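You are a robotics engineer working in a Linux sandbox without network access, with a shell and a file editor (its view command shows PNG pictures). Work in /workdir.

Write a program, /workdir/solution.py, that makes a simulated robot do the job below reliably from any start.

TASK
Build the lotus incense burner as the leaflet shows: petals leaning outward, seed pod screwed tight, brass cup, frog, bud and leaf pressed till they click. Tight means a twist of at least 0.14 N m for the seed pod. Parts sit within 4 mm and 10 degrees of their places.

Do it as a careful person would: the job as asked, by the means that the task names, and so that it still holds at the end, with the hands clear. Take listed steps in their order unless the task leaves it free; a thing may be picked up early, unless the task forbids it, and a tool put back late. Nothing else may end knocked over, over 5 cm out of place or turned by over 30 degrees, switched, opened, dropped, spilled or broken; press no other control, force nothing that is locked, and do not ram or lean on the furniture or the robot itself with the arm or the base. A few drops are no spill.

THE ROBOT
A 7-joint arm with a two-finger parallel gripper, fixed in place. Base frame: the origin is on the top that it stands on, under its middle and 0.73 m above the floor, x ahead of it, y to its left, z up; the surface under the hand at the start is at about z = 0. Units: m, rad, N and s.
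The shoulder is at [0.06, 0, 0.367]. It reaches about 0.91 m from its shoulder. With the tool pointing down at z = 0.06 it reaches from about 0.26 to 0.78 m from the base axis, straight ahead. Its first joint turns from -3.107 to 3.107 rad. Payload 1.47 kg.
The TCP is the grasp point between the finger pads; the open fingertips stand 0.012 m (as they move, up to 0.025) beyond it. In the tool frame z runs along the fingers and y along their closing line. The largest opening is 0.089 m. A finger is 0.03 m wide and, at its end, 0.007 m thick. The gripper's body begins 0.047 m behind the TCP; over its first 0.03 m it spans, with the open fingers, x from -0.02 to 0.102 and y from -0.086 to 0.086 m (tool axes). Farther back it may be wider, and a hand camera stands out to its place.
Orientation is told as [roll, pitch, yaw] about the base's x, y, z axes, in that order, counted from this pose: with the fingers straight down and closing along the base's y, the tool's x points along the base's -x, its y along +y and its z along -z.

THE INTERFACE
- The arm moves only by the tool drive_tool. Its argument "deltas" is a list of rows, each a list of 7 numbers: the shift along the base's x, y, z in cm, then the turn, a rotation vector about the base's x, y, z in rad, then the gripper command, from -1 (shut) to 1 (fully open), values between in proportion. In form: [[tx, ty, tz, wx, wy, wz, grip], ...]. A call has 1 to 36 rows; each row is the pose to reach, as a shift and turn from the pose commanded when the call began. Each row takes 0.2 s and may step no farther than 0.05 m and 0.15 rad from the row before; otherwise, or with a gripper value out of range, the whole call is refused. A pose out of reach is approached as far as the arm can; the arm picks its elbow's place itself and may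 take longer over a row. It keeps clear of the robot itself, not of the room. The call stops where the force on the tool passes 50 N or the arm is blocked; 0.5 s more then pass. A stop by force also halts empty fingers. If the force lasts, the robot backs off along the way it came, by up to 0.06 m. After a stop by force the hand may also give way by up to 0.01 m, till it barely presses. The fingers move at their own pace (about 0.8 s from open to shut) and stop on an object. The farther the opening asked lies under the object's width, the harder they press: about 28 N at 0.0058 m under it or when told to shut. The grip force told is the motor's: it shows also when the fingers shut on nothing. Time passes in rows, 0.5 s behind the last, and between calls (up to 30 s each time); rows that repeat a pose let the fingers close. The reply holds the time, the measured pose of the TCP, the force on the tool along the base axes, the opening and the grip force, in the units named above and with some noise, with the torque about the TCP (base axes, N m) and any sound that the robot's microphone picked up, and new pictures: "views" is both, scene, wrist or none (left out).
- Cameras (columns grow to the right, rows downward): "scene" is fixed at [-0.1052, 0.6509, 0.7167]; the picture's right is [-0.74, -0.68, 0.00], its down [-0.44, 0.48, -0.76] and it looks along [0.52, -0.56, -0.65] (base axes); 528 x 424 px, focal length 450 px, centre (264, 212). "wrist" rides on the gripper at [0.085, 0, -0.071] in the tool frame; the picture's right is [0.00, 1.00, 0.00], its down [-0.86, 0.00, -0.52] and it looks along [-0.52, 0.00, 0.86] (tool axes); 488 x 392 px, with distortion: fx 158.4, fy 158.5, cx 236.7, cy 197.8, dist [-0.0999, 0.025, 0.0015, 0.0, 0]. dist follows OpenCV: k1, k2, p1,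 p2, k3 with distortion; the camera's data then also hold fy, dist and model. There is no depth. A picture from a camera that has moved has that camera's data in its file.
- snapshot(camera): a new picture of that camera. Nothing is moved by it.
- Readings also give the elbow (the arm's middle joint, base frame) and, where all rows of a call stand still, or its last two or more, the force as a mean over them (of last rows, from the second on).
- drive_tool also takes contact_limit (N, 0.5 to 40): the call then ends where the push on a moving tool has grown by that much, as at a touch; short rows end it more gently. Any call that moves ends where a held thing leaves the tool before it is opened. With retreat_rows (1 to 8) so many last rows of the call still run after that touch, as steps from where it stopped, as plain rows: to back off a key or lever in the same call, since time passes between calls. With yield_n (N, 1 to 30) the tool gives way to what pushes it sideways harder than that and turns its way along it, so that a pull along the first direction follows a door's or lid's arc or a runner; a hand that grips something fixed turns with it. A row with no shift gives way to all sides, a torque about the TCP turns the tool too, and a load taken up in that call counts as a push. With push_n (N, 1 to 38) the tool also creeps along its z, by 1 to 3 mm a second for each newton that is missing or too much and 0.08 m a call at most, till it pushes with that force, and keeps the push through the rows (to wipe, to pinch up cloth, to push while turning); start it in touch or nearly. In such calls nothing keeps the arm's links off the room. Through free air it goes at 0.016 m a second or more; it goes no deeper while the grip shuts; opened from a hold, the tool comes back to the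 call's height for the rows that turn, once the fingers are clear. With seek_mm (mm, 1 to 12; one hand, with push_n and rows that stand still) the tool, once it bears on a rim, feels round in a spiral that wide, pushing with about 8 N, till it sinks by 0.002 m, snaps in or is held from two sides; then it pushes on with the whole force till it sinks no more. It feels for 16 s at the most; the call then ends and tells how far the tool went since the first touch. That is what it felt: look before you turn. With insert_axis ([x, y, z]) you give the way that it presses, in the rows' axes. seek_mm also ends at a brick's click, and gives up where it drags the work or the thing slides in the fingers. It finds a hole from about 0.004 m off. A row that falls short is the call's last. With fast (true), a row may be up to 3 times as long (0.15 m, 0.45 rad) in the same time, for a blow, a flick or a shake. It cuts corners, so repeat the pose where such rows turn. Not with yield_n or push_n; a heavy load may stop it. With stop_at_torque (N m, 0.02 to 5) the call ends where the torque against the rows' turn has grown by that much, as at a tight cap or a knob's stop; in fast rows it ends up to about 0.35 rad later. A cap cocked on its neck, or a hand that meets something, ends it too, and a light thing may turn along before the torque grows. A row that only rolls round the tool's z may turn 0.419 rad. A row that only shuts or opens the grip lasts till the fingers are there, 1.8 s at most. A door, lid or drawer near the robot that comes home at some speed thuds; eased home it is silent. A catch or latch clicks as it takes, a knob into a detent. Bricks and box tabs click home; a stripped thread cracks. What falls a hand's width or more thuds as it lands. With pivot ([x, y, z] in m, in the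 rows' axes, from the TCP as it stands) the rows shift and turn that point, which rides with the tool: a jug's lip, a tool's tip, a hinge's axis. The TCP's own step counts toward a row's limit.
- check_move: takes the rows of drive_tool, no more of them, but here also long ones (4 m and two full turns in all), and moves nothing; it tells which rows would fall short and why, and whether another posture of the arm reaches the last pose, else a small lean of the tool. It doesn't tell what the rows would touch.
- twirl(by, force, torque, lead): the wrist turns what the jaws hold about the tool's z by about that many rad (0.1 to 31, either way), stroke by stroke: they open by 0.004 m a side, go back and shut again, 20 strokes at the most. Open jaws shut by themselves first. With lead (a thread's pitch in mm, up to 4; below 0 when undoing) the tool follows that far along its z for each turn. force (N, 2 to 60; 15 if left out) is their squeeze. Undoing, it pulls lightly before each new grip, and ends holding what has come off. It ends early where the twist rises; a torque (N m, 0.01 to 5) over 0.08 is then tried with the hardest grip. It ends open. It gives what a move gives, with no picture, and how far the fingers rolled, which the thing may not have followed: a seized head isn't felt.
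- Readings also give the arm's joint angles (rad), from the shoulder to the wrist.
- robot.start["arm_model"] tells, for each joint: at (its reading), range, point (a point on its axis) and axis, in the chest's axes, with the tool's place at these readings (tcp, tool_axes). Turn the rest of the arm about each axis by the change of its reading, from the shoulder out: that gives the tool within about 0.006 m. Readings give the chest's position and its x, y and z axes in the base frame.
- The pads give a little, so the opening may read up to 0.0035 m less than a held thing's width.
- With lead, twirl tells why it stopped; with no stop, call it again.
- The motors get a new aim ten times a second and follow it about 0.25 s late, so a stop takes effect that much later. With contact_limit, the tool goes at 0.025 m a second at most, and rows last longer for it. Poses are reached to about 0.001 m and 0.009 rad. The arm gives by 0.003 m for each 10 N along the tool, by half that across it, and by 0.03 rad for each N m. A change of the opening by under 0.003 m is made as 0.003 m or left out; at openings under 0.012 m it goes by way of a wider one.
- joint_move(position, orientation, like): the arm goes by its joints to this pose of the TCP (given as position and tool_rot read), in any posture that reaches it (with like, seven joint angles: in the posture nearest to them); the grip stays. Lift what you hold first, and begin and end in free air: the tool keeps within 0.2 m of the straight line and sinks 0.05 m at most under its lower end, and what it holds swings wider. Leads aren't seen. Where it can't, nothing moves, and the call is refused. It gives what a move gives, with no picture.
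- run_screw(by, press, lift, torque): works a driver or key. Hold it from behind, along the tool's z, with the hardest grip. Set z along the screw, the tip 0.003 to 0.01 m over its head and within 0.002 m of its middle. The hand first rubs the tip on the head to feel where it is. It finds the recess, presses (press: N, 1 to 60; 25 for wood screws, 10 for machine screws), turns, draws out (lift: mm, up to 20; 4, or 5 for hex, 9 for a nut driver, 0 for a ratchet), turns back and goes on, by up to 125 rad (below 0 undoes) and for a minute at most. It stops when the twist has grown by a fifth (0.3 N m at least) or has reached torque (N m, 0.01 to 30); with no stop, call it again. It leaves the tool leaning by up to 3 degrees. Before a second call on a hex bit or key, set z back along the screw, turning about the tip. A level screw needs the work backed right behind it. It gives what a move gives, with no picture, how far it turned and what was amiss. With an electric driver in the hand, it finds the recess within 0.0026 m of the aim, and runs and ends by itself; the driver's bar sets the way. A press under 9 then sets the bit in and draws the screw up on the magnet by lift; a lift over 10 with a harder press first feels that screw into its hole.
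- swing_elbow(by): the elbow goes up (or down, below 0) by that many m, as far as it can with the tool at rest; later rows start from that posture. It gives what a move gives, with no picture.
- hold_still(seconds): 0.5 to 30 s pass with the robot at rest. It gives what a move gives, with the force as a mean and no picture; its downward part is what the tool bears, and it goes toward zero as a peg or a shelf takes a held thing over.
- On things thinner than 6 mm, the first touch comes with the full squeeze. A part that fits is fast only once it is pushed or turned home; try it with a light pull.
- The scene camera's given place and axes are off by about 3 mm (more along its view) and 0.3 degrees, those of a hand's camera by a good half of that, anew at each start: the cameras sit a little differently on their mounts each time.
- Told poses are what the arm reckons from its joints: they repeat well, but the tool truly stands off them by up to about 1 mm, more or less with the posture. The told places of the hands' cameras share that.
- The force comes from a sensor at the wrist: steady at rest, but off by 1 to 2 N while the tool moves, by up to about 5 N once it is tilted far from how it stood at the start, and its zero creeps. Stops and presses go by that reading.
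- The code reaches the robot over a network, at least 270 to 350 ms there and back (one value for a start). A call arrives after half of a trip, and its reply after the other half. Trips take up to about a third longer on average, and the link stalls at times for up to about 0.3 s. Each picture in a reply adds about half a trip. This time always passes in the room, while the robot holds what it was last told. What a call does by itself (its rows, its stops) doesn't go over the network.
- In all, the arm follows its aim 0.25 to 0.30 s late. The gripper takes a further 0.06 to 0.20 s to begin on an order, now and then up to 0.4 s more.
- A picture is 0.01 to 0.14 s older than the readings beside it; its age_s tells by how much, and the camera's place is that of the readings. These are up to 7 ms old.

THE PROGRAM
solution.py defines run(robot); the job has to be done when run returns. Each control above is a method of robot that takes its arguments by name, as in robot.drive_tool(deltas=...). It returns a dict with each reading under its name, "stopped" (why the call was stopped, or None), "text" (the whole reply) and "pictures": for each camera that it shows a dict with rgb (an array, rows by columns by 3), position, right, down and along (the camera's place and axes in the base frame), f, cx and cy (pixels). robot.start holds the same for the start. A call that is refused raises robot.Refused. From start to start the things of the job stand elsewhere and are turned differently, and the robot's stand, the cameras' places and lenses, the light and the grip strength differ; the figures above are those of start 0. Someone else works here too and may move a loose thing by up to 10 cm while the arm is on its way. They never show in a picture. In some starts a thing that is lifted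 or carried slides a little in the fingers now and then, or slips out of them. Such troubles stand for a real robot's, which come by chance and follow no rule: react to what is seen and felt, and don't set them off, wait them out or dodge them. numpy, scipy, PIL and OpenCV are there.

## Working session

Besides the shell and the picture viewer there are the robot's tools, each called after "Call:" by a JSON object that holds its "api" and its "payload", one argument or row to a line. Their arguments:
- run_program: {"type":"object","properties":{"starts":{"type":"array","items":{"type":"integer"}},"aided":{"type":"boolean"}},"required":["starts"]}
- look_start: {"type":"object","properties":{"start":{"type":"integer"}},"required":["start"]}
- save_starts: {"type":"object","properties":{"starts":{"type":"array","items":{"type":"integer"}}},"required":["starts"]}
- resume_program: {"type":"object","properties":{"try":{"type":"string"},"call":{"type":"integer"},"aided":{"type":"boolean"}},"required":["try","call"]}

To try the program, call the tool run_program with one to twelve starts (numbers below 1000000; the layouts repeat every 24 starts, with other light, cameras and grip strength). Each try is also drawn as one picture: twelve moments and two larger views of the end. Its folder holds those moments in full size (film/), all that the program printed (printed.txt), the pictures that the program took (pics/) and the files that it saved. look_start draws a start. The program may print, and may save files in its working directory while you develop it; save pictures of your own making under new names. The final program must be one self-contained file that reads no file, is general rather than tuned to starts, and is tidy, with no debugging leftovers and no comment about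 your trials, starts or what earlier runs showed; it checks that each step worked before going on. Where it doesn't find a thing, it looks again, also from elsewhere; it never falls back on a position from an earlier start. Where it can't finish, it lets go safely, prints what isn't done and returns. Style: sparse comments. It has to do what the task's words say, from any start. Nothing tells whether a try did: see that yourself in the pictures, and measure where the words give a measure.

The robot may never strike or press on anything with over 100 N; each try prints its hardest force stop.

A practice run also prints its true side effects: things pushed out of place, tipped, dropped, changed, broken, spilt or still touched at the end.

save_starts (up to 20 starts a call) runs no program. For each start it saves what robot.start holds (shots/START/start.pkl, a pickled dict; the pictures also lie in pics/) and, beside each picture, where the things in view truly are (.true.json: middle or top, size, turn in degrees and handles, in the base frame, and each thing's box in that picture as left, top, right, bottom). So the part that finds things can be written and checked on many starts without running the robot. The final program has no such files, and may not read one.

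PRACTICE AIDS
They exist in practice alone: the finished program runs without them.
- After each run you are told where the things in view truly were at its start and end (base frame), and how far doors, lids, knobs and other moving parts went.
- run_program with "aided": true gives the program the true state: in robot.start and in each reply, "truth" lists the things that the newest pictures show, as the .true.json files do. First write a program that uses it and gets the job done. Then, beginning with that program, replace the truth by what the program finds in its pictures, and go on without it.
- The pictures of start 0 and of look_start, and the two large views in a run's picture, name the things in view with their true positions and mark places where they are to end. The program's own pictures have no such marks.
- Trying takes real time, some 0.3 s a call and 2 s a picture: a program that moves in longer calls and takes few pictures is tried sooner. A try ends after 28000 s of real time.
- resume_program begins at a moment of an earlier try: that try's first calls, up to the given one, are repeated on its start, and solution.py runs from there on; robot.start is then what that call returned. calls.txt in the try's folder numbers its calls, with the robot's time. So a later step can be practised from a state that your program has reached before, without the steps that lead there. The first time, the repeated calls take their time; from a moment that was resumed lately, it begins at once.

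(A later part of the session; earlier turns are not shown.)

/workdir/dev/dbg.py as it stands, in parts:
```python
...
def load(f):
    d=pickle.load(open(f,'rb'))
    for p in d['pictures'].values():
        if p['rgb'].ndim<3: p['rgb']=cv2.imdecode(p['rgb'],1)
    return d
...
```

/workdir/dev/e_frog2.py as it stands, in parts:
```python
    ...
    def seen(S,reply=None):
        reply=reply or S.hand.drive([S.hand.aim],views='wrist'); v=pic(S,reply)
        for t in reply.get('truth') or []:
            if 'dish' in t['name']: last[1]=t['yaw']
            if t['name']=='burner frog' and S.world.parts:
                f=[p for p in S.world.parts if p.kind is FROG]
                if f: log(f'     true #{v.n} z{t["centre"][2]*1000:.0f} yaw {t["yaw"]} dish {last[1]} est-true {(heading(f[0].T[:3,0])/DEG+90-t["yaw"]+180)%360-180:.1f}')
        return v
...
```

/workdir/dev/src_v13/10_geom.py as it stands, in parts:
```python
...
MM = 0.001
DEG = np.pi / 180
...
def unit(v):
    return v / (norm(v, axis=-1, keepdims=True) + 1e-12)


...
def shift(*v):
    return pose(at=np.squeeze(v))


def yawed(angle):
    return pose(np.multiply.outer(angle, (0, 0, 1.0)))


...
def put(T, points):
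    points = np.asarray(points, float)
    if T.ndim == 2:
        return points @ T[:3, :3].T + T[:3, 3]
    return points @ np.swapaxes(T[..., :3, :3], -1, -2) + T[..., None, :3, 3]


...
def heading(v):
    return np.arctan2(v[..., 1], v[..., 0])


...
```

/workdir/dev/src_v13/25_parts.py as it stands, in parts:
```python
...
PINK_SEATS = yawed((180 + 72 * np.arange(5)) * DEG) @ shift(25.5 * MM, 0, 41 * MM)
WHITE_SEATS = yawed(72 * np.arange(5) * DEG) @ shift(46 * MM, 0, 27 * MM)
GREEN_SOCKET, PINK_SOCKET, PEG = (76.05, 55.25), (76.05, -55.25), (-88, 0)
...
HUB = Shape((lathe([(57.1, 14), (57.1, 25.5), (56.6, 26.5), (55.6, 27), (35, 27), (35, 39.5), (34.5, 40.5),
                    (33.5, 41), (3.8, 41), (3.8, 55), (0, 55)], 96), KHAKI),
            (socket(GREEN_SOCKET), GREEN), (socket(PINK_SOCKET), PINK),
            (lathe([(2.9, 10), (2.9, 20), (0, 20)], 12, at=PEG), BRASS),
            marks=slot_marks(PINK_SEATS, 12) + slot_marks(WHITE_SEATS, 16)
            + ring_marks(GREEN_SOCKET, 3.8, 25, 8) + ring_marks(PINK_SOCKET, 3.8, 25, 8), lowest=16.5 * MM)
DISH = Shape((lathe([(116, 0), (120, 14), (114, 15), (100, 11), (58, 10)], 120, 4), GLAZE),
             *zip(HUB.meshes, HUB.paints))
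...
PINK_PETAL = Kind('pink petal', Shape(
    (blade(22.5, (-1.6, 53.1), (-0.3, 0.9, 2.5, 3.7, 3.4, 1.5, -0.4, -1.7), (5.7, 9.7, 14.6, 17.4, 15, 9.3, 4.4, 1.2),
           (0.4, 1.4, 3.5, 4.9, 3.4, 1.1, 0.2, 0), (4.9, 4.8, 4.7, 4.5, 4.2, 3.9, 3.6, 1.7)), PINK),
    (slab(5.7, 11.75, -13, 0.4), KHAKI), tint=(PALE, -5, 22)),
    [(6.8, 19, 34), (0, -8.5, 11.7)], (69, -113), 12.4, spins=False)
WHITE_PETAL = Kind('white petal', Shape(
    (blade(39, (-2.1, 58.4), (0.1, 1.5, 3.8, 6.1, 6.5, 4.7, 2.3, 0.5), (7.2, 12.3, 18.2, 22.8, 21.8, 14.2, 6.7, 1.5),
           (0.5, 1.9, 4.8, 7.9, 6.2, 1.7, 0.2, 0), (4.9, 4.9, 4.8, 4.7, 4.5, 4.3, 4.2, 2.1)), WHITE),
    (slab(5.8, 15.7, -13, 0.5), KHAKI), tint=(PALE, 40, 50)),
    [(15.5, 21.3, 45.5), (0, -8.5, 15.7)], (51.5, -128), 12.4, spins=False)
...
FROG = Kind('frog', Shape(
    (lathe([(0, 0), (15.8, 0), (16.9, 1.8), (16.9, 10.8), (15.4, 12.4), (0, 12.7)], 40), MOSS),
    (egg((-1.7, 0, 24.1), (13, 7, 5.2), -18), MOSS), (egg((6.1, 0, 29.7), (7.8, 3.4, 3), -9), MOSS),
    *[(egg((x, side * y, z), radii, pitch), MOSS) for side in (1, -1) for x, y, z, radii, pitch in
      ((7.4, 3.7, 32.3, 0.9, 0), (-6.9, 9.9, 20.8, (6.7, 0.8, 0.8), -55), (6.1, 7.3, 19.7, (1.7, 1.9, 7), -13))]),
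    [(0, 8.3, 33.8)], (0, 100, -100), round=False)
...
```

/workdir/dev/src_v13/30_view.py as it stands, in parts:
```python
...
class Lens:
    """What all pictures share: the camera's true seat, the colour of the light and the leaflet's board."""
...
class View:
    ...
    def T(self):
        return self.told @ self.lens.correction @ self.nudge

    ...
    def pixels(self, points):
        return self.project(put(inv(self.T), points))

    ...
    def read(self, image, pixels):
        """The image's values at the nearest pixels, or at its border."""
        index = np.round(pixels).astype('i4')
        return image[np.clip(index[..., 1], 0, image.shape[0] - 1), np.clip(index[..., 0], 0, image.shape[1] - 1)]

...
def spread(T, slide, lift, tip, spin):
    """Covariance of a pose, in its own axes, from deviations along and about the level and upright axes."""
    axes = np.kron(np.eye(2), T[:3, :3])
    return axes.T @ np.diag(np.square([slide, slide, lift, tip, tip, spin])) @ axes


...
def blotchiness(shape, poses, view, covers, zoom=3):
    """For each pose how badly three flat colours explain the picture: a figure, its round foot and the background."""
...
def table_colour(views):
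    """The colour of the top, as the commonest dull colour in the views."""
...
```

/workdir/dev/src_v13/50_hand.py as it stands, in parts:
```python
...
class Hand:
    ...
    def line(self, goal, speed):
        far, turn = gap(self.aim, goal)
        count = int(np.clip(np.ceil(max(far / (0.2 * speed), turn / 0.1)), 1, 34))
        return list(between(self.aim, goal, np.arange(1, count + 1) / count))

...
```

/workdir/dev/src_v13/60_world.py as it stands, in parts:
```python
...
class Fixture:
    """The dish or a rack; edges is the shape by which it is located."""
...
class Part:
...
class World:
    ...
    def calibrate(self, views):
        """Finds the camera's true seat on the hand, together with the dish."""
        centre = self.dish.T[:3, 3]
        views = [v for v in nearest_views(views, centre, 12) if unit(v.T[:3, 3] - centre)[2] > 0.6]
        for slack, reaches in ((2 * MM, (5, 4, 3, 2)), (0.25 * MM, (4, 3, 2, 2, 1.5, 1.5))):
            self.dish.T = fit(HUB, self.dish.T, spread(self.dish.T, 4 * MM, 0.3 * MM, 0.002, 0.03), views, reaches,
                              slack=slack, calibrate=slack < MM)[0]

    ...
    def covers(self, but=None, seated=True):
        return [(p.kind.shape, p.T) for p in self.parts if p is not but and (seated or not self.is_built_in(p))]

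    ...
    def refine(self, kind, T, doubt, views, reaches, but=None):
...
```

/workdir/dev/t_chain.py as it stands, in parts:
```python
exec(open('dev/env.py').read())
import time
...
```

Call:
{"api": "run_program", "payload": {
  "starts": [154,155,156,157,158,159,160,161,162,163]
}}

```text
start 154: the program ran to its end; ended at 2253 s after 1055 calls; force stops 0; side effects: none; picture: runs/044_start154/film.png
truly, at the start (base frame, m): lotus leaf dish middle [0.34, 0.184, 0.028], turned -85.0 degrees; small pink petal middle [0.31, -0.254, 0.005], turned -144.0 degrees; small pink petal middle [0.238, -0.085, 0.039], turned 0.0 degrees; small pink petal middle [0.169, -0.19, 0.005], turned -118.0 degrees; small pink petal middle [0.491, -0.043, 0.005], turned 136.0 degrees; small pink petal middle [0.551, -0.143, 0.005], turned 71.0 degrees; large white petal middle [0.246, 0.519, 0.037], turned 0.0 degrees; large white petal middle [0.032, 0.463, 0.006], turned 86.0 degrees; large white petal middle [0.065, 0.345, 0.006], turned -24.0 degrees; large white petal middle [0.321, 0.482, 0.037], turned 0.0 degrees; large white petal middle [0.321, 0.408, 0.037], turned 0.0 degrees; incense cone middle [0.495, -0.142, 0.017], turned 17.0 degrees; seed pod middle [0.378, -0.025, 0.041], turned 90.0 degrees; brass incense cup middle [0.458, -0.05, 0.01], turned 80.0 degrees; lotus bud middle [0.378, -0.138, 0.066], turned -90.0 degrees; lotus leaf middle [0.475, 0.496, 0.015], turned -113.0 degrees
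truly, at the end (base frame, m): lotus leaf dish middle [0.339, 0.183, 0.028], turned -86.0 degrees; small pink petal middle [0.303, 0.18, 0.06], turned -176.0 degrees; small pink petal middle [0.325, 0.216, 0.06], turned 112.0 degrees; small pink petal middle [0.37, 0.165, 0.06], turned -32.0 degrees; small pink petal middle [0.366, 0.206, 0.06], turned 40.0 degrees; small pink petal middle [0.33, 0.148, 0.06], turned -104.0 degrees; large white petal middle [0.363, 0.123, 0.044], turned -68.0 degrees; large white petal middle [0.284, 0.217, 0.044], turned 148.0 degrees; large white petal middle [0.354, 0.246, 0.044], turned 76.0 degrees; large white petal middle [0.403, 0.188, 0.044], turned 4.0 degrees; large white petal middle [0.289, 0.14, 0.044], turned -140.0 degrees; incense cone middle [0.339, 0.183, 0.105], turned 14.0 degrees; seed pod middle [0.339, 0.183, 0.062], turned 128.0 degrees; brass incense cup middle [0.339, 0.183, 0.086], turned 87.0 degrees; lotus bud middle [0.418, 0.134, 0.072], turned -21.0 degrees; lotus leaf middle [0.41, 0.243, 0.056], turned 14.0 degrees
white petal: the white petal does not go in

start 155: the program ran to its end; ended at 2981 s after 1439 calls; force stops 0; side effects: none; picture: runs/044_start155/film.png
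truly, at the start (base frame, m): lotus leaf dish middle [0.352, 0.091, 0.028], turned -87.0 degrees; small pink petal middle [0.375, -0.368, 0.005], turned 47.0 degrees; small pink petal middle [0.436, -0.103, 0.014], turned 178.0 degrees; small pink petal middle [0.476, -0.306, 0.005], turned 163.0 degrees; small pink petal middle [0.057, -0.263, 0.005], turned 24.0 degrees; small pink petal middle [0.478, -0.27, 0.005], turned -130.0 degrees; large white petal middle [0.215, 0.461, 0.022], turned -101.0 degrees; large white petal middle [0.525, 0.428, 0.006], turned -10.0 degrees; large white petal middle [0.097, 0.429, 0.006], turned 71.0 degrees; large white petal middle [0.136, 0.243, 0.006], turned -7.0 degrees; large white petal middle [0.51, 0.329, 0.006], turned -43.0 degrees; incense cone middle [0.462, -0.347, 0.017], turned 110.0 degrees; seed pod middle [0.378, -0.125, 0.041], turned 90.0 degrees; brass incense cup middle [0.486, -0.189, 0.01], turned -150.0 degrees; lotus bud middle [0.378, -0.238, 0.066], turned -90.0 degrees; lotus leaf middle [0.383, 0.415, 0.05], turned -90.0 degrees
truly, at the end (base frame, m): lotus leaf dish middle [0.351, 0.091, 0.028], turned -87.0 degrees; small pink petal middle [0.315, 0.089, 0.06], turned -177.0 degrees; small pink petal middle [0.338, 0.125, 0.06], turned 111.0 degrees; small pink petal middle [0.342, 0.056, 0.06], turned -105.0 degrees; small pink petal middle [0.379, 0.114, 0.06], turned 39.0 degrees; small pink petal middle [0.381, 0.071, 0.06], turned -33.0 degrees; large white petal middle [0.416, 0.094, 0.044], turned 3.0 degrees; large white petal middle [0.301, 0.05, 0.044], turned -141.0 degrees; large white petal middle [0.375, 0.031, 0.044], turned -69.0 degrees; large white petal middle [0.296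, 0.126, 0.044], turned 147.0 degrees; large white petal middle [0.368, 0.154, 0.044], turned 75.0 degrees; incense cone middle [0.352, 0.09, 0.105], turned -172.0 degrees; seed pod middle [0.351, 0.091, 0.062], turned 131.0 degrees; brass incense cup middle [0.351, 0.091, 0.086], turned 155.0 degrees; lotus bud middle [0.43, 0.04, 0.072], turned 23.0 degrees; lotus leaf middle [0.424, 0.15, 0.056], turned -144.0 degrees
pink petal: the pink petal does not go in
pink petal: the pink petal does not go in
pink petal: the pink petal does not go in
pink petal: the pink petal does not go in
pink petal: the pink petal does not go in

start 156: the program ran to its end; ended at 2101 s after 1002 calls; force stops 0; side effects: none; picture: runs/044_start156/film.png
truly, at the start (base frame, m): lotus leaf dish middle [0.336, 0.065, 0.028], turned -90.0 degrees; small pink petal middle [0.47, -0.125, 0.005], turned -52.0 degrees; small pink petal middle [0.515, -0.27, 0.005], turned -163.0 degrees; small pink petal middle [0.282, -0.367, 0.005], turned -98.0 degrees; small pink petal middle [0.344, -0.333, 0.005], turned 102.0 degrees; small pink petal middle [0.127, -0.353, 0.005], turned -143.0 degrees; large white petal middle [0.272, 0.336, 0.037], turned 4.0 degrees; large white petal middle [0.356, 0.242, 0.024], turned 113.0 degrees; large white petal middle [0.154, 0.52, 0.006], turned 75.0 degrees; large white petal middle [0.349, 0.304, 0.037], turned 4.0 degrees; incense cone middle [0.465, 0.251, 0.017], turned 58.0 degrees; seed pod middle [0.378, -0.125, 0.041], turned 90.0 degrees; brass incense cup middle [0.539, -0.166, 0.01], turned 45.0 degrees; lotus bud middle [0.378, -0.238, 0.066], turned -90.0 degrees; lotus leaf middle [0.429, 0.43, 0.025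], turned 128.0 degrees; burner frog middle [0.412, 0.291, 0.036], turned -86.0 degrees
truly, at the end (base frame, m): lotus leaf dish middle [0.336, 0.065, 0.028], turned -90.0 degrees; small pink petal middle [0.366, 0.086, 0.06], turned 36.0 degrees; small pink petal middle [0.366, 0.043, 0.06], turned -36.0 degrees; small pink petal middle [0.325, 0.03, 0.06], turned -108.0 degrees; small pink petal middle [0.326, 0.099, 0.06], turned 108.0 degrees; small pink petal middle [0.3, 0.065, 0.06], turned -180.0 degrees; large white petal middle [0.401, 0.064, 0.044], turned 0.0 degrees; large white petal middle [0.356, 0.126, 0.044], turned 72.0 degrees; large white petal middle [0.356, 0.003, 0.044], turned -72.0 degrees; large white petal middle [0.284, 0.103, 0.044], turned 144.0 degrees; large white petal middle [0.284, 0.026, 0.044], turned -144.0 degrees; incense cone middle [0.337, 0.065, 0.105], turned 12.0 degrees; seed pod middle [0.336, 0.065, 0.062], turned 130.0 degrees; brass incense cup middle [0.336, 0.065, 0.086], turned 150.0 degrees; lotus bud middle [0.412, 0.01, 0.072], turned -128.0 degrees; lotus leaf middle [0.412, 0.12, 0.056], turned 32.0 degrees

start 157: the program ran to its end; ended at 1925 s after 887 calls; force stops 0; side effects: none; picture: runs/044_start157/film.png
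truly, at the start (base frame, m): lotus leaf dish middle [0.325, 0.089, 0.028], turned -88.0 degrees; small pink petal middle [0.244, -0.326, 0.004], turned 132.0 degrees; small pink petal middle [0.274, -0.387, 0.005], turned -152.0 degrees; small pink petal middle [0.127, -0.32, 0.005], turned -129.0 degrees; small pink petal middle [0.322, -0.139, 0.039], turned -6.0 degrees; small pink petal middle [0.485, -0.273, 0.005], turned 110.0 degrees; large white petal middle [0.246, 0.419, 0.037], turned 0.0 degrees; large white petal middle [0.131, 0.465, 0.006], turned 149.0 degrees; large white petal middle [0.139, 0.339, 0.006], turned 8.0 degrees; large white petal middle [0.321, 0.382, 0.037], turned 0.0 degrees; large white petal middle [0.321, 0.308, 0.037], turned 0.0 degrees; incense cone middle [0.473, 0.059, 0.017], turned 78.0 degrees; seed pod middle [0.394, -0.12, 0.041], turned 84.0 degrees; brass incense cup middle [0.459, -0.128, 0.01], turned 37.0 degrees; lotus bud middle [0.383, -0.233, 0.066], turned -96.0 degrees; lotus leaf middle [0.462, 0.374, 0.015], turned -114.0 degrees
truly, at the end (base frame, m): lotus leaf dish middle [0.324, 0.09, 0.028], turned -88.0 degrees; small pink petal middle [0.353, 0.112, 0.06], turned 38.0 degrees; small pink petal middle [0.313, 0.056, 0.061], turned -106.0 degrees; small pink petal middle [0.355, 0.071, 0.06], turned -34.0 degrees; small pink petal middle [0.313, 0.124, 0.06], turned 110.0 degrees; small pink petal middle [0.288, 0.089, 0.06], turned -178.0 degrees; large white petal middle [0.271, 0.127, 0.044], turned 146.0 degrees; large white petal middle [0.346, 0.029, 0.044], turned -70.0 degrees; large white petal middle [0.343, 0.152, 0.044], turned 74.0 degrees; large white petal middle [0.273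, 0.05, 0.044], turned -142.0 degrees; large white petal middle [0.389, 0.092, 0.044], turned 2.0 degrees; incense cone middle [0.324, 0.089, 0.105], turned 74.0 degrees; seed pod middle [0.324, 0.09, 0.062], turned 121.0 degrees; brass incense cup middle [0.324, 0.09, 0.086], turned 128.0 degrees; lotus bud middle [0.402, 0.037, 0.072], turned 2.0 degrees; lotus leaf middle [0.399, 0.147, 0.056], turned 8.0 degrees

start 158: the program ran to its end; ended at 2468 s after 1137 calls; force stops 0; side effects: none; picture: runs/044_start158/film.png
truly, at the start (base frame, m): lotus leaf dish middle [0.318, 0.076, 0.028], turned 178.0 degrees; small pink petal middle [0.514, -0.135, 0.005], turned 76.0 degrees; small pink petal middle [0.409, -0.323, 0.005], turned 142.0 degrees; small pink petal middle [0.446, -0.237, 0.005], turned -164.0 degrees; small pink petal middle [0.127, -0.257, 0.005], turned 172.0 degrees; small pink petal middle [0.463, -0.385, 0.005], turned -27.0 degrees; large white petal middle [0.042, 0.423, 0.006], turned 101.0 degrees; large white petal middle [0.458, 0.428, 0.006], turned 87.0 degrees; large white petal middle [0.246, 0.271, 0.037], turned 0.0 degrees; large white petal middle [0.521, 0.481, 0.006], turned 107.0 degrees; large white petal middle [0.166, 0.311, 0.006], turned -98.0 degrees; incense cone middle [0.463, -0.073, 0.017], turned 6.0 degrees; seed pod middle [0.378, -0.125, 0.041], turned 90.0 degrees; brass incense cup middle [0.578, -0.156, 0.01], turned 61.0 degrees; lotus bud middle [0.378, -0.238, 0.066], turned -90.0 degrees; lotus leaf middle [0.383, 0.415, 0.05], turned -90.0 degrees
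truly, at the end (base frame, m): lotus leaf dish middle [0.317, 0.076, 0.028], turned 175.0 degrees; small pink petal middle [0.353, 0.084, 0.06], turned 13.0 degrees; small pink petal middle [0.284, 0.09, 0.06], turned 157.0 degrees; small pink petal middle [0.319, 0.112, 0.06], turned 85.0 degrees; small pink petal middle [0.336, 0.045, 0.06], turned -59.0 degrees; small pink petal middle [0.293, 0.049, 0.06], turned -131.0 degrees; large white petal middle [0.377, 0.05, 0.044], turned -23.0 degrees; large white petal middle [0.311, 0.011, 0.044], turned -95.0 degrees; large white petal middle [0.254, 0.062, 0.044], turned -167.0 degrees; large white petal middle [0.36, 0.125, 0.044], turned 49.0 degrees; large white petal middle [0.284, 0.132, 0.045], turned 121.0 degrees; incense cone middle [0.317, 0.077, 0.105], turned 68.0 degrees; seed pod middle [0.317, 0.076, 0.062], turned 117.0 degrees; brass incense cup middle [0.317, 0.076, 0.086], turned 153.0 degrees; lotus bud middle [0.256, 0.005, 0.072], turned -40.0 degrees; lotus leaf middle [0.365, -0.005, 0.056], turned -139.0 degrees
seed pod: the seed pod has moved
seed pod: the seed pod is not where it was

start 159: the program ran to its end; ended at 2929 s after 1333 calls; force stops 0; side effects: none; picture: runs/044_start159/film.png
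truly, at the start (base frame, m): lotus leaf dish middle [0.29, 0.183, 0.028], turned -83.0 degrees; small pink petal middle [0.213, -0.015, 0.039], turned 1.0 degrees; small pink petal middle [0.352, -0.215, 0.005], turned 5.0 degrees; small pink petal middle [0.542, -0.092, 0.005], turned 62.0 degrees; small pink petal middle [0.253, -0.258, 0.005], turned -169.0 degrees; small pink petal middle [0.454, -0.102, 0.005], turned 57.0 degrees; large white petal middle [0.567, 0.469, 0.006], turned 26.0 degrees; large white petal middle [0.254, 0.446, 0.037], turned -1.0 degrees; large white petal middle [0.101, 0.441, 0.006], turned -41.0 degrees; large white petal middle [0.451, 0.441, 0.006], turned -153.0 degrees; large white petal middle [0.185, 0.547, 0.016], turned 2.0 degrees; incense cone middle [0.422, 0.022, 0.017], turned -35.0 degrees; seed pod middle [0.353, -0.022, 0.041], turned 91.0 degrees; brass incense cup middle [0.203, -0.272, 0.01], turned -58.0 degrees; lotus bud middle [0.354, -0.135, 0.066], turned -89.0 degrees; lotus leaf middle [0.392, 0.513, 0.05], turned -91.0 degrees
truly, at the end (base frame, m): lotus leaf dish middle [0.289, 0.184, 0.028], turned -83.0 degrees; small pink petal middle [0.321, 0.166, 0.06], turned -29.0 degrees; small pink petal middle [0.274, 0.216, 0.06], turned 115.0 degrees; small pink petal middle [0.253, 0.179, 0.06], turned -173.0 degrees; small pink petal middle [0.282, 0.148, 0.06], turned -101.0 degrees; small pink petal middle [0.316, 0.208, 0.06], turned 43.0 degrees; large white petal middle [0.302, 0.247, 0.044], turned 79.0 degrees; large white petal middle [0.242, 0.139, 0.044], turned -137.0 degrees; large white petal middle [0.233, 0.216, 0.044], turned 151.0 degrees; large white petal middle [0.317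, 0.125, 0.044], turned -65.0 degrees; large white petal middle [0.354, 0.191, 0.044], turned 7.0 degrees; incense cone middle [0.29, 0.184, 0.105], turned -44.0 degrees; seed pod middle [0.289, 0.184, 0.062], turned 128.0 degrees; brass incense cup middle [0.289, 0.184, 0.086], turned 70.0 degrees; lotus bud middle [0.371, 0.138, 0.072], turned 52.0 degrees; lotus leaf middle [0.358, 0.247, 0.056], turned -71.0 degrees
pink petal: the pink petal has moved
pink petal: the pink petal is not where it was
pink petal: the pink petal does not go in
white petal: the white petal does not go in
white petal: the white petal does not go in

start 160: the program ran to its end; ended at 2634 s after 1226 calls; force stops 0; side effects: none; picture: runs/044_start160/film.png
truly, at the start (base frame, m): lotus leaf dish middle [0.32, 0.183, 0.028], turned -96.0 degrees; small pink petal middle [0.21, -0.009, 0.039], turned -2.0 degrees; small pink petal middle [0.477, -0.067, 0.005], turned 148.0 degrees; small pink petal middle [0.38, -0.25, 0.005], turned 35.0 degrees; small pink petal middle [0.227, -0.267, 0.005], turned -132.0 degrees; small pink petal middle [0.456, -0.101, 0.006], turned 68.0 degrees; large white petal middle [0.1, 0.338, 0.006], turned -127.0 degrees; large white petal middle [0.246, 0.445, 0.037], turned 0.0 degrees; large white petal middle [0.013, 0.376, 0.006], turned 157.0 degrees; large white petal middle [0.498, 0.517, 0.006], turned -152.0 degrees; large white petal middle [0.321, 0.408, 0.037], turned 0.0 degrees; incense cone middle [0.432, -0.084, 0.017], turned -35.0 degrees; seed pod middle [0.349, -0.022, 0.041], turned 88.0 degrees; brass incense cup middle [0.412, -0.035, 0.01], turned -87.0 degrees; lotus bud middle [0.345, -0.135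, 0.066], turned -92.0 degrees; lotus leaf middle [0.383, 0.515, 0.05], turned -90.0 degrees
truly, at the end (base frame, m): lotus leaf dish middle [0.318, 0.181, 0.028], turned -97.0 degrees; small pink petal middle [0.345, 0.157, 0.06], turned -43.0 degrees; small pink petal middle [0.35, 0.198, 0.06], turned 29.0 degrees; small pink petal middle [0.303, 0.148, 0.06], turned -115.0 degrees; small pink petal middle [0.282, 0.185, 0.06], turned 173.0 degrees; small pink petal middle [0.309, 0.217, 0.06], turned 101.0 degrees; large white petal middle [0.382, 0.174, 0.044], turned -7.0 degrees; large white petal middle [0.261, 0.15, 0.044], turned -151.0 degrees; large white petal middle [0.27, 0.226, 0.044], turned 137.0 degrees; large white petal middle [0.344, 0.241, 0.044], turned 65.0 degrees; large white petal middle [0.331, 0.118, 0.044], turned -79.0 degrees; incense cone middle [0.318, 0.181, 0.105], turned -5.0 degrees; seed pod middle [0.318, 0.181, 0.062], turned 114.0 degrees; brass incense cup middle [0.318, 0.181, 0.086], turned -32.0 degrees; lotus bud middle [0.387, 0.118, 0.072], turned 55.0 degrees; lotus leaf middle [0.4, 0.227, 0.056], turned -84.0 degrees
pink petal: the pink petal slipped out
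white petal: the white petal does not go in
white petal: the white petal does not go in
white petal: the hand met something
white petal: the hand met something
white petal: the hand met something

start 161: the program ran to its end; ended at 2503 s after 1182 calls; force stops 0; side effects: none; picture: runs/044_start161/film.png
truly, at the start (base frame, m): lotus leaf dish middle [0.277, 0.115, 0.028], turned -91.0 degrees; small pink petal middle [0.518, -0.126, 0.005], turned 26.0 degrees; small pink petal middle [0.415, -0.093, 0.005], turned 71.0 degrees; small pink petal middle [0.154, -0.343, 0.005], turned -95.0 degrees; small pink petal middle [0.409, -0.285, 0.005], turned -149.0 degrees; small pink petal middle [0.342, -0.294, 0.005], turned -168.0 degrees; large white petal middle [0.479, 0.469, 0.006], turned 25.0 degrees; large white petal middle [0.41, 0.297, 0.006], turned 2.0 degrees; large white petal middle [0.282, 0.487, 0.024], turned -77.0 degrees; large white petal middle [0.407, 0.381, 0.006], turned -163.0 degrees; large white petal middle [0.362, 0.561, 0.006], turned -107.0 degrees; incense cone middle [0.403, -0.167, 0.017], turned -80.0 degrees; seed pod middle [0.308, -0.074, 0.041], turned 90.0 degrees; brass incense cup middle [0.434, -0.219, 0.01], turned -27.0 degrees; lotus bud middle [0.307, -0.187, 0.066], turned -91.0 degrees; lotus leaf middle [-0.013, 0.347, 0.016], turned -137.0 degrees
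truly, at the end (base frame, m): lotus leaf dish middle [0.289, 0.122, 0.028], turned -92.0 degrees; small pink petal middle [0.317, 0.1, 0.06], turned -38.0 degrees; small pink petal middle [0.276, 0.089, 0.06], turned -110.0 degrees; small pink petal middle [0.253, 0.124, 0.06], turned 178.0 degrees; small pink petal middle [0.319, 0.142, 0.06], turned 34.0 degrees; small pink petal middle [0.279, 0.157, 0.06], turned 106.0 degrees; large white petal middle [0.235, 0.087, 0.044], turned -146.0 degrees; large white petal middle [0.354, 0.12, 0.044], turned -2.0 degrees; large white petal middle [0.312, 0.183, 0.044], turned 70.0 degrees; large white petal middle [0.238, 0.163, 0.044], turned 142.0 degrees; large white petal middle [0.307, 0.06, 0.044], turned -74.0 degrees; incense cone middle [0.289, 0.123, 0.105], turned -31.0 degrees; seed pod middle [0.289, 0.122, 0.062], turned 124.0 degrees; brass incense cup middle [0.289, 0.122, 0.086], turned 45.0 degrees; lotus bud middle [0.362, 0.064, 0.072], turned -137.0 degrees; lotus leaf middle [0.367, 0.174, 0.056], turned 58.0 degrees
pink petal: the robot refuses (it found no way there; nothing moved)
pink petal: the arm was stopped on its way
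pink petal: the arm was stopped on its way
pink petal: the arm was stopped on its way
white petal: the white petal is not where it was

start 162: the program ran to its end; ended at 3353 s after 1537 calls; force stops 0; side effects: none; picture: runs/044_start162/film.png
truly, at the start (base frame, m): lotus leaf dish middle [0.313, 0.178, 0.028], turned -88.0 degrees; small pink petal middle [0.275, -0.27, 0.005], turned -3.0 degrees; small pink petal middle [0.252, -0.184, 0.024], turned 128.0 degrees; small pink petal middle [0.308, -0.051, 0.039], turned 0.0 degrees; small pink petal middle [0.515, -0.126, 0.005], turned 110.0 degrees; large white petal middle [0.113, 0.528, 0.006], turned 127.0 degrees; large white petal middle [0.253, 0.581, 0.006], turned 161.0 degrees; large white petal middle [0.119, 0.289, 0.006], turned -86.0 degrees; large white petal middle [0.321, 0.482, 0.037], turned 0.0 degrees; large white petal middle [0.468, 0.453, 0.006], turned 63.0 degrees; incense cone middle [0.461, 0.265, 0.017], turned 36.0 degrees; seed pod middle [0.378, -0.025, 0.041], turned 90.0 degrees; brass incense cup middle [0.533, -0.092, 0.01], turned 35.0 degrees; lotus bud middle [0.378, -0.138, 0.066], turned -90.0 degrees; lotus leaf middle [0.56, 0.469, 0.015], turned -24.0 degrees; burner frog middle [0.383, 0.39, 0.036], turned -90.0 degrees
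truly, at the end (base frame, m): lotus leaf dish middle [0.312, 0.178, 0.028], turned -88.0 degrees; small pink petal middle [0.276, 0.177, 0.06], turned -178.0 degrees; small pink petal middle [0.341, 0.2, 0.06], turned 38.0 degrees; small pink petal middle [0.302, 0.143, 0.06], turned -106.0 degrees; small pink petal middle [0.342, 0.158, 0.06], turned -34.0 degrees; small pink petal middle [0.3, 0.212, 0.06], turned 110.0 degrees; large white petal middle [0.259, 0.215, 0.044], turned 146.0 degrees; large white petal middle [0.334, 0.117, 0.044], turned -70.0 degrees; large white petal middle [0.33, 0.24, 0.044], turned 74.0 degrees; large white petal middle [0.377, 0.18, 0.044], turned 2.0 degrees; large white petal middle [0.261, 0.138, 0.044], turned -142.0 degrees; incense cone middle [0.312, 0.178, 0.105], turned 14.0 degrees; seed pod middle [0.312, 0.178, 0.062], turned 130.0 degrees; brass incense cup middle [0.312, 0.178, 0.086], turned -156.0 degrees; lotus bud middle [0.39, 0.126, 0.072], turned 33.0 degrees; lotus leaf middle [0.386, 0.235, 0.056], turned 93.0 degrees
pink petal: the arm was stopped on its way
pink petal: the fingers closed to 22 mm, not on the pink petal
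pink petal: the pink petal does not go in
pink petal: the arm was stopped on its way
white petal: the arm fell short

start 163: the program ran to its end; ended at 2521 s after 1138 calls; force stops 0; side effects: none; picture: runs/044_start163/film.png
truly, at the start (base frame, m): lotus leaf dish middle [0.288, 0.113, 0.028], turned -91.0 degrees; small pink petal middle [0.223, -0.275, 0.004], turned 127.0 degrees; small pink petal middle [0.401, -0.25, 0.022], turned 99.0 degrees; small pink petal middle [0.483, -0.213, 0.005], turned -4.0 degrees; small pink petal middle [0.453, -0.034, 0.005], turned -71.0 degrees; large white petal middle [0.188, 0.434, 0.006], turned 67.0 degrees; large white petal middle [0.067, 0.278, 0.006], turned 73.0 degrees; large white petal middle [0.211, 0.523, 0.006], turned 25.0 degrees; large white petal middle [0.335, 0.415, 0.037], turned -3.0 degrees; large white petal middle [0.524, 0.366, 0.006], turned -81.0 degrees; incense cone middle [0.459, 0.257, 0.017], turned -134.0 degrees; seed pod middle [0.378, -0.075, 0.041], turned 90.0 degrees; brass incense cup middle [0.464, 0.031, 0.01], turned 64.0 degrees; lotus bud middle [0.378, -0.188, 0.066], turned -90.0 degrees; lotus leaf middle [0.399, 0.444, 0.05], turned -93.0 degrees; burner frog middle [0.391, 0.319, 0.036], turned -93.0 degrees
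truly, at the end (base frame, m): lotus leaf dish middle [0.3, 0.12, 0.028], turned -91.0 degrees; small pink petal middle [0.328, 0.097, 0.06], turned -37.0 degrees; small pink petal middle [0.288, 0.154, 0.061], turned 107.0 degrees; small pink petal middle [0.331, 0.139, 0.061], turned 35.0 degrees; small pink petal middle [0.264, 0.121, 0.06], turned 179.0 degrees; small pink petal middle [0.288, 0.085, 0.06], turned -109.0 degrees; large white petal middle [0.365, 0.118, 0.044], turned -1.0 degrees; large white petal middle [0.321, 0.181, 0.044], turned 71.0 degrees; large white petal middle [0.319, 0.057, 0.044], turned -73.0 degrees; large white petal middle [0.247, 0.082, 0.044], turned -145.0 degrees; large white petal middle [0.248, 0.159, 0.044], turned 143.0 degrees; incense cone middle [0.3, 0.12, 0.105], turned -161.0 degrees; seed pod middle [0.3, 0.12, 0.062], turned 124.0 degrees; brass incense cup middle [0.3, 0.12, 0.086], turned 178.0 degrees; lotus bud middle [0.375, 0.063, 0.072], turned 6.0 degrees; lotus leaf middle [0.377, 0.173, 0.056], turned -95.0 degrees
white petal: the hand met something
white petal: the white petal is not where it was
white petal: the white petal is not where it was
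```

```bash
cd /workdir && ls runs/044_start154 runs/044_start154/film; ls runs/044_start154/pics | wc -l; ls runs/044_start154/pics | tail -4; tail -5 runs/044_start154/calls.txt | cut -c1-300; cat runs/044_start154/pics/$(ls runs/044_start154/pics | grep json | tail -1); cat runs/044_start154/printed.txt
```

```text
runs/044_start154:
calls.txt
film
film.png
pics
printed.txt
solution.py

runs/044_start154/film:
00_0s.png
01_49s.png
02_106s.png
03_229s.png
04_362s.png
05_558s.png
06_764s.png
07_1052s.png
08_1295s.png
09_1592s.png
10_1860s.png
11_2253s.png
724
994_wrist.json
994_wrist.png
996_wrist.json
996_wrist.png
1046 2246.0 s joint_move
1047 2247.1 s drive_tool
1048 2249.2 s joint_move
1049 2250.2 s drive_tool
1050 2252.5 s drive_tool
{"position": [0.4894, 0.0488, 0.3341], "right": [0.2916, -0.859, -0.4209], "down": [-0.7387, -0.4818, 0.4714], "along": [-0.6077, 0.1735, -0.7749], "f": 158.4, "cx": 236.7, "cy": 197.8, "fy": 158.5, "dist": [-0.0999, 0.025, 0.0015, 0.0, 0], "model": "radial", "age_s": 0.041}white petal: the white petal does not go in
```

View /workdir/runs/044_start154/film.png

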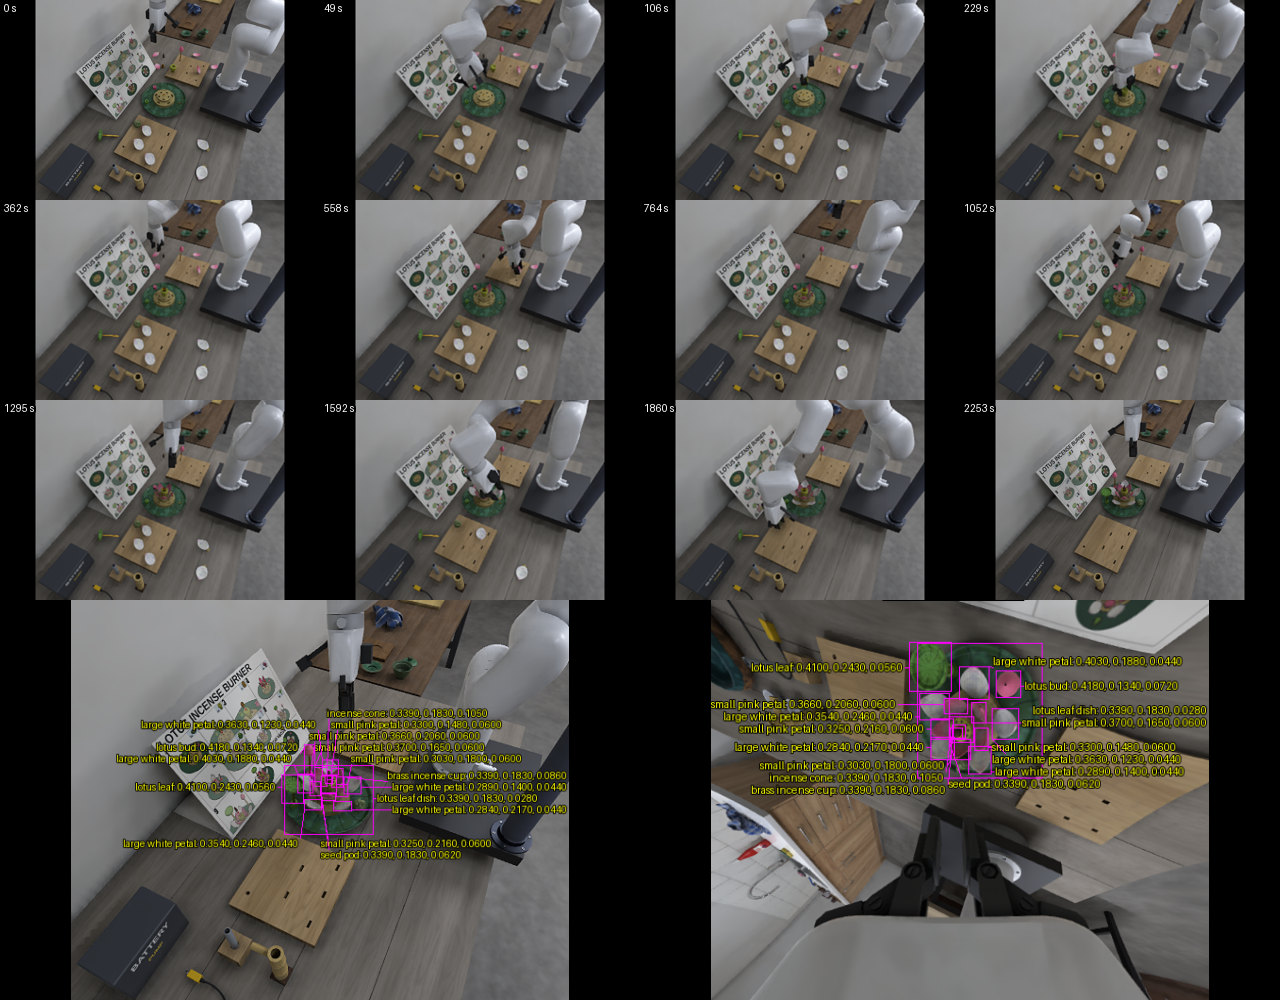

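```bash
cd /workdir && grep -n "def blotchiness" -A28 src/30_view.py; grep -n "class View" -A22 src/30_view.py; grep -n "class Lens" -A12 src/30_view.py; grep -n "def calibrate" -A26 src/60_world.py; grep -n "def __init__" -A8 src/60_world.py | tail -14; cat runs/044_start161/calls.txt | cut -d' ' -f4- | sort | uniq -c
```

```text
261:def blotchiness(shape, poses, view, covers, zoom=3):
262-    """For each pose how badly three flat colours explain the picture: a figure, its round foot and the background."""
263-    centre = put(poses[0], shape.centre)
264-    far = norm(view.T[:3, 3] - centre)
265-    side = int(1.3 * shape.size * view.focal[0] / far) + 2
266-    corner = view.pixels(centre) - side
267-    grid = (corner + np.stack(np.meshgrid(*[np.arange(2 * side * zoom) / zoom] * 2), -1)).astype('f4')
268-
269-    def patch(meshes, T):
270-        mask = np.zeros(grid.shape[:2], 'u1')
271-        for mesh in meshes:
272-            at = np.round((view.pixels(put(T, mesh.reshape(-1, 3))) - corner) * zoom * 16).astype('i4')
273-            cv2.fillConvexPoly(mask, cv2.convexHull(at), 1, shift=4)
274-        return cv2.GaussianBlur(mask.astype('f4'), (0, 0), 0.8 * zoom)
275-
276-    figures = np.array([patch(shape.meshes[1:], T) for T in poses])
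277-    free = ~view.read(view.hand_mask(), grid) & (view.read(cover_masks(view, covers, centre, shape.size), grid) > far)
278-    free &= figures.max(0) > 0.05
279-    foot, misses = patch(shape.meshes[:1], poses[0])[free], []
280-    tones = cv2.remap(view.tones(), grid, None, cv2.INTER_LINEAR)[free] * (1, 1, 0.3)
281-    for figure in figures[:, free]:
282-        shares = np.stack([figure, foot * (1 - figure), (1 - foot) * (1 - figure)], 1)
283-        colours = np.linalg.solve(shares.T @ shares + 1e-3 * np.eye(3), shares.T @ tones)
284-        misses.append(np.square(tones - shares @ colours).sum() + 1e-6)
285-    return len(foot) * np.log(misses)
286-
287-
288-def climb(merit, poses, pivot, steps, random, keep=24):
289-    """Improves the best of the poses by random steps (shift, turn) about their pivot; the best come first."""
12:class View:
13-    def __init__(self, picture, lens, opening):
14-        self.lens, self.opening = lens, opening
15-        self.rgb = picture['rgb']
16-        self.told = frame(np.stack([picture[k] for k in ('right', 'down', 'along')], 1), picture['position'])
17-        self.focal = np.array([picture['f'], picture.get('fy', picture['f'])])
18-        self.centre = np.array([picture['cx'], picture['cy']])
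19-        self.dist = np.array(picture.get('dist', np.zeros(5)), float)
20-        self.nudge = np.eye(4)
21-        self.cache = {}
22-
23-    @property
24-    def T(self):
25-        return self.told @ self.lens.correction @ self.nudge
26-
27-    def kept(self, name, make):
28-        if name not in self.cache:
29-            self.cache[name] = make()
30-        return self.cache[name]
31-
32-    def project(self, local):
33-        k1, k2, p1, p2, _ = self.dist.tolist()
34-        depth = np.maximum(local[..., 2], 1e-3)
3:class Lens:
4-    """What all pictures share: the camera's true seat, the colour of the light and the leaflet's board."""
5-
6-    def __init__(self):
7-        self.correction = np.eye(4)
8-        self.light = np.ones(3)
9-        self.board = None
10-
11-
12-class View:
13-    def __init__(self, picture, lens, opening):
14-        self.lens, self.opening = lens, opening
15-        self.rgb = picture['rgb']
93:    def calibrate(self, views):
94-        """Finds the camera's true seat on the hand, together with the dish."""
95-        centre = self.dish.T[:3, 3]
96-        views = [v for v in nearest_views(views, centre, 12) if unit(v.T[:3, 3] - centre)[2] > 0.6]
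97-        for slack, reaches in ((2 * MM, (5, 4, 3, 2)), (0.25 * MM, (4, 3, 2, 2, 1.5, 1.5))):
98-            self.dish.T = fit(HUB, self.dish.T, spread(self.dish.T, 4 * MM, 0.3 * MM, 0.002, 0.03), views, reaches,
99-                              slack=slack, calibrate=slack < MM)[0]
100-
101-    def find_racks(self, views):
102-        found = []
103-        for place in self.peaks(views, WOOD, 0.2, [RACK_TOP], self.dish.T[:3, 3], 0.45, 0.015)[:3]:
104-            near = nearest_views(views, place, 4)
105-            if not near or any(norm(place - rack.T[:3, 3]) < 0.15 for rack in found):
106-                continue
107-            rough, options = self.find_patch(near, WOOD, place, PINK_RACK.meshes[0][-2]), []
108-            for shape, slots in ((PINK_RACK, PINK_SLOTS), (WHITE_RACK, WHITE_SLOTS)):
109-                for T in rough @ yawed(np.arange(4) * np.pi / 2):
110-                    T, _, support = fit(shape, T, spread(T, 0.01, 0.3 * MM, 0.002, 0.1), near, (6, 4, 2))
111-                    middles = put(T, slots[:, :3, 3])
112-                    dark = np.mean([np.clip(-v.read(v.tones(), v.pixels(middles))[:, 2], 0, 1) for v in near])
113-                    options.append((support + 0.3 * dark, support, Fixture(shape, shape, T)))
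114-            _, support, rack = max(options, key=lambda option: option[0])
115-            if support > 0.35 and np.divide(*likeness(rack.shape, rack.T[None], near, 0))[0] > 0.3:
116-                found.append(rack)
117-        return found
118-
119-    def move_fixture(self, fixture, T):
27-    def heart(self):
28-        return put(self.T, self.kind.heart)
29-
30-
--
32:    def __init__(self, chain, lens):
33-        self.chain, self.lens = chain, lens
34-        self.random = np.random.default_rng(1)
35-        self.racks, self.parts, self.snags, self.haunts = [], [], [], []
36-        self.dish = self.leaflet = self.wall = None
37-
38-    def peaks(self, views, paint, size, heights, centre, span, step, known=()):
39-        """Places where a patch of that paint may be, the likeliest first."""
40-        side = np.arange(-span, span + step / 2, step)
     62 check_move
    691 drive_tool
    405 joint_move
      3 twirl
```

```bash
cd /workdir && export OMP_NUM_THREADS=1 && cat > dev/t_verify.py <<'E'
exec(open('dev/env.py').read())
import json
run=sys.argv[1]
TRUE=eval(open(f'dev/true_{run}.txt').read())
rows=[]
for s in map(int,sys.argv[2:]):
    d=f'runs/{run}_start{s}'; lens=Lens()
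    ns=sorted(int(os.path.basename(f).split('_')[0]) for f in glob.glob(d+'/pics/*_wrist.json'))
    meta={n:json.load(open(glob.glob(f'{d}/pics/{n:03d}_wrist.json')[0])) for n in ns}
    def V(n):
        p=dict(meta[n]); p['rgb']=cv2.imread(f'{d}/pics/{n:03d}_wrist.png')[:,:,::-1].copy(); v=View(p,lens,0.045); v.n=n; return v
    sv=[V(n) for n in ns[1:15]]; lens.light=table_colour(sv)
    (x0,y0,a0),(x,y,a)=TRUE[s]
    W=World(None,lens); W.dish=Fixture(DISH,HUB,shift(x0,y0,0)@yawed((a0+90)*DEG)); W.calibrate(sv)
    W.dish.T=shift(x,y,0)@yawed((a+90)*DEG)
    seat=W.dish.T@shift(np.multiply((*PEG,12),MM))@yawed(np.pi); heart=put(seat,FROG.heart)
    W.parts=[Part(k,W.dish.T@T,.8,.8) for k,S in ((WHITE_PETAL,WHITE_SEATS),(PINK_PETAL,PINK_SEATS)) for T in S]
    turns=np.arange(-180,180,2)*DEG; tot=0; used=[]; offs=[]
    for n in ns[int(len(ns)*.7):]:
        p=np.array(meta[n]['position']); far=norm(p-heart)
        if not .17<far<.27 or unit(heart-p)@meta[n]['along']<.85 or unit(p-heart)[2]<.7: continue
        v=V(n); seen=W.refine(FROG,seat,spread(seat,2*MM,1*MM,.01,.001),[v],(4,3,2,1.5),None)
        if seen.merit<.5: continue
        m=blotchiness(FROG.shape,shift(seen.T[:3,3])@yawed(heading(seat[:3,0])+turns),v,W.covers()); tot=tot+m
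        used.append((v,round(turns[m.argmin()]/DEG))); offs.append((seen.T-seat)[:3,3]/MM)
    print(s,'yaw off',round(turns[np.argmin(tot)]/DEG),'per view',[(v.n,t) for v,t in used],'xyz off',np.round(np.median(offs,0),1),flush=True)
    ims=[]
    for v,_ in sorted(used,key=lambda u:norm(u[0].T[:3,3]-heart))[:3]:
        c=v.pixels(put(seat,(0,0,.02))); k=6; h=22
        g=(c-h+np.stack(np.meshgrid(*[np.arange(2*h*k)/k]*2),-1)).astype('f4')
        im=cv2.remap(v.rgb,g,None,cv2.INTER_CUBIC); im=np.clip(im*(200/np.percentile(im,99)),0,255).astype('u1')
        for x0_,x1_ in ((.017,.03),(-.017,-.03)):
            e=((v.pixels(put(seat,[(x0_,0,.028),(x1_,0,.028)]))-c+h)*k).astype(int); cv2.line(im,tuple(map(int,e[0])),tuple(map(int,e[1])),(255,0,0) if x0_>0 else (0,0,255),1)
        cv2.putText(im,f'{s} #{v.n}',(3,14),0,.5,(255,255,0)); ims.append(im)
    while len(ims)<3: ims.append(np.zeros((264,264,3),'u1'))
    rows.append(np.vstack(ims))
cv2.imwrite(f'view/frog{sys.argv[2]}.png',np.hstack(rows)[:,:,::-1])
E
cat > dev/true_044.txt <<'E'
{154:((.34,.184,-85),(.339,.183,-86)),155:((.352,.091,-87),(.351,.091,-87)),156:((.336,.065,-90),(.336,.065,-90)),157:((.325,.089,-88),(.324,.09,-88)),158:((.318,.076,178),(.317,.076,175)),159:((.29,.183,-83),(.289,.184,-83)),160:((.32,.183,-96),(.318,.181,-97)),161:((.277,.115,-91),(.289,.122,-92)),162:((.313,.178,-88),(.312,.178,-88)),163:((.288,.113,-91),(.3,.12,-91))}
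E
(timeout 200 python dev/t_verify.py 044 154 155 156 157 158 > /tmp/v1.txt 2>&1 &); timeout 200 python dev/t_verify.py 044 159 160 161 162 163; sleep 3; cat /tmp/v1.txt
```

```text
159 yaw off 2 per view [(1252, 0), (1259, -158), (1262, -2), (1265, 4), (1268, 2), (1273, 6), (1274, 6)] xyz off [ 1.5 -0.6 -0.1]
160 yaw off 4 per view [(1155, 2), (1157, -8), (1159, 2), (1162, 0), (1165, 6), (1170, 4), (1171, 4)] xyz off [-0.7 -0.3 -0.1]
161 yaw off -12 per view [(1097, -10), (1105, -164), (1108, -12), (1111, -12), (1114, -12), (1120, -18), (1121, 40)] xyz off [ 0.3  3.4 -0.4]
162 yaw off -2 per view [(1453, 0), (1456, -154), (1458, -2), (1460, -2), (1463, 2), (1468, 4), (1469, 2)] xyz off [ 0.6 -0.1  0. ]
163 yaw off -4 per view [(1059, -4), (1067, -162), (1070, -4), (1072, -4), (1075, 0), (1082, 0), (1083, 0)] xyz off [-0.3 -0.3  0. ]
154 yaw off 0 per view [(940, 178), (942, -150), (944, -2), (946, -4), (948, 0), (953, 0), (954, 0)] xyz off [-0.6 -1.8  0.1]
155 yaw off -4 per view [(1368, 178), (1371, -8), (1374, -4), (1376, -4), (1379, -6), (1385, -2), (1386, 102)] xyz off [ 0.2 -0.5 -0. ]
156 yaw off -2 per view [(887, 174), (892, -176), (895, -2), (898, -4), (901, -2), (907, -6), (908, -4)] xyz off [ 0.  -1.2  0.1]
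157 yaw off -4 per view [(764, -172), (769, -174), (772, -4), (774, -4), (777, 0), (783, -4), (784, -6), (930, -174), (931, -180), (933, -176)] xyz off [ 0.9  0.8 -0.1]
158 yaw off 0 per view [(1056, 4), (1058, 4), (1060, 0), (1066, 0), (1069, -2), (1073, 2), (1074, 0), (1191, 0)] xyz off [0.8 0.3 0. ]
```

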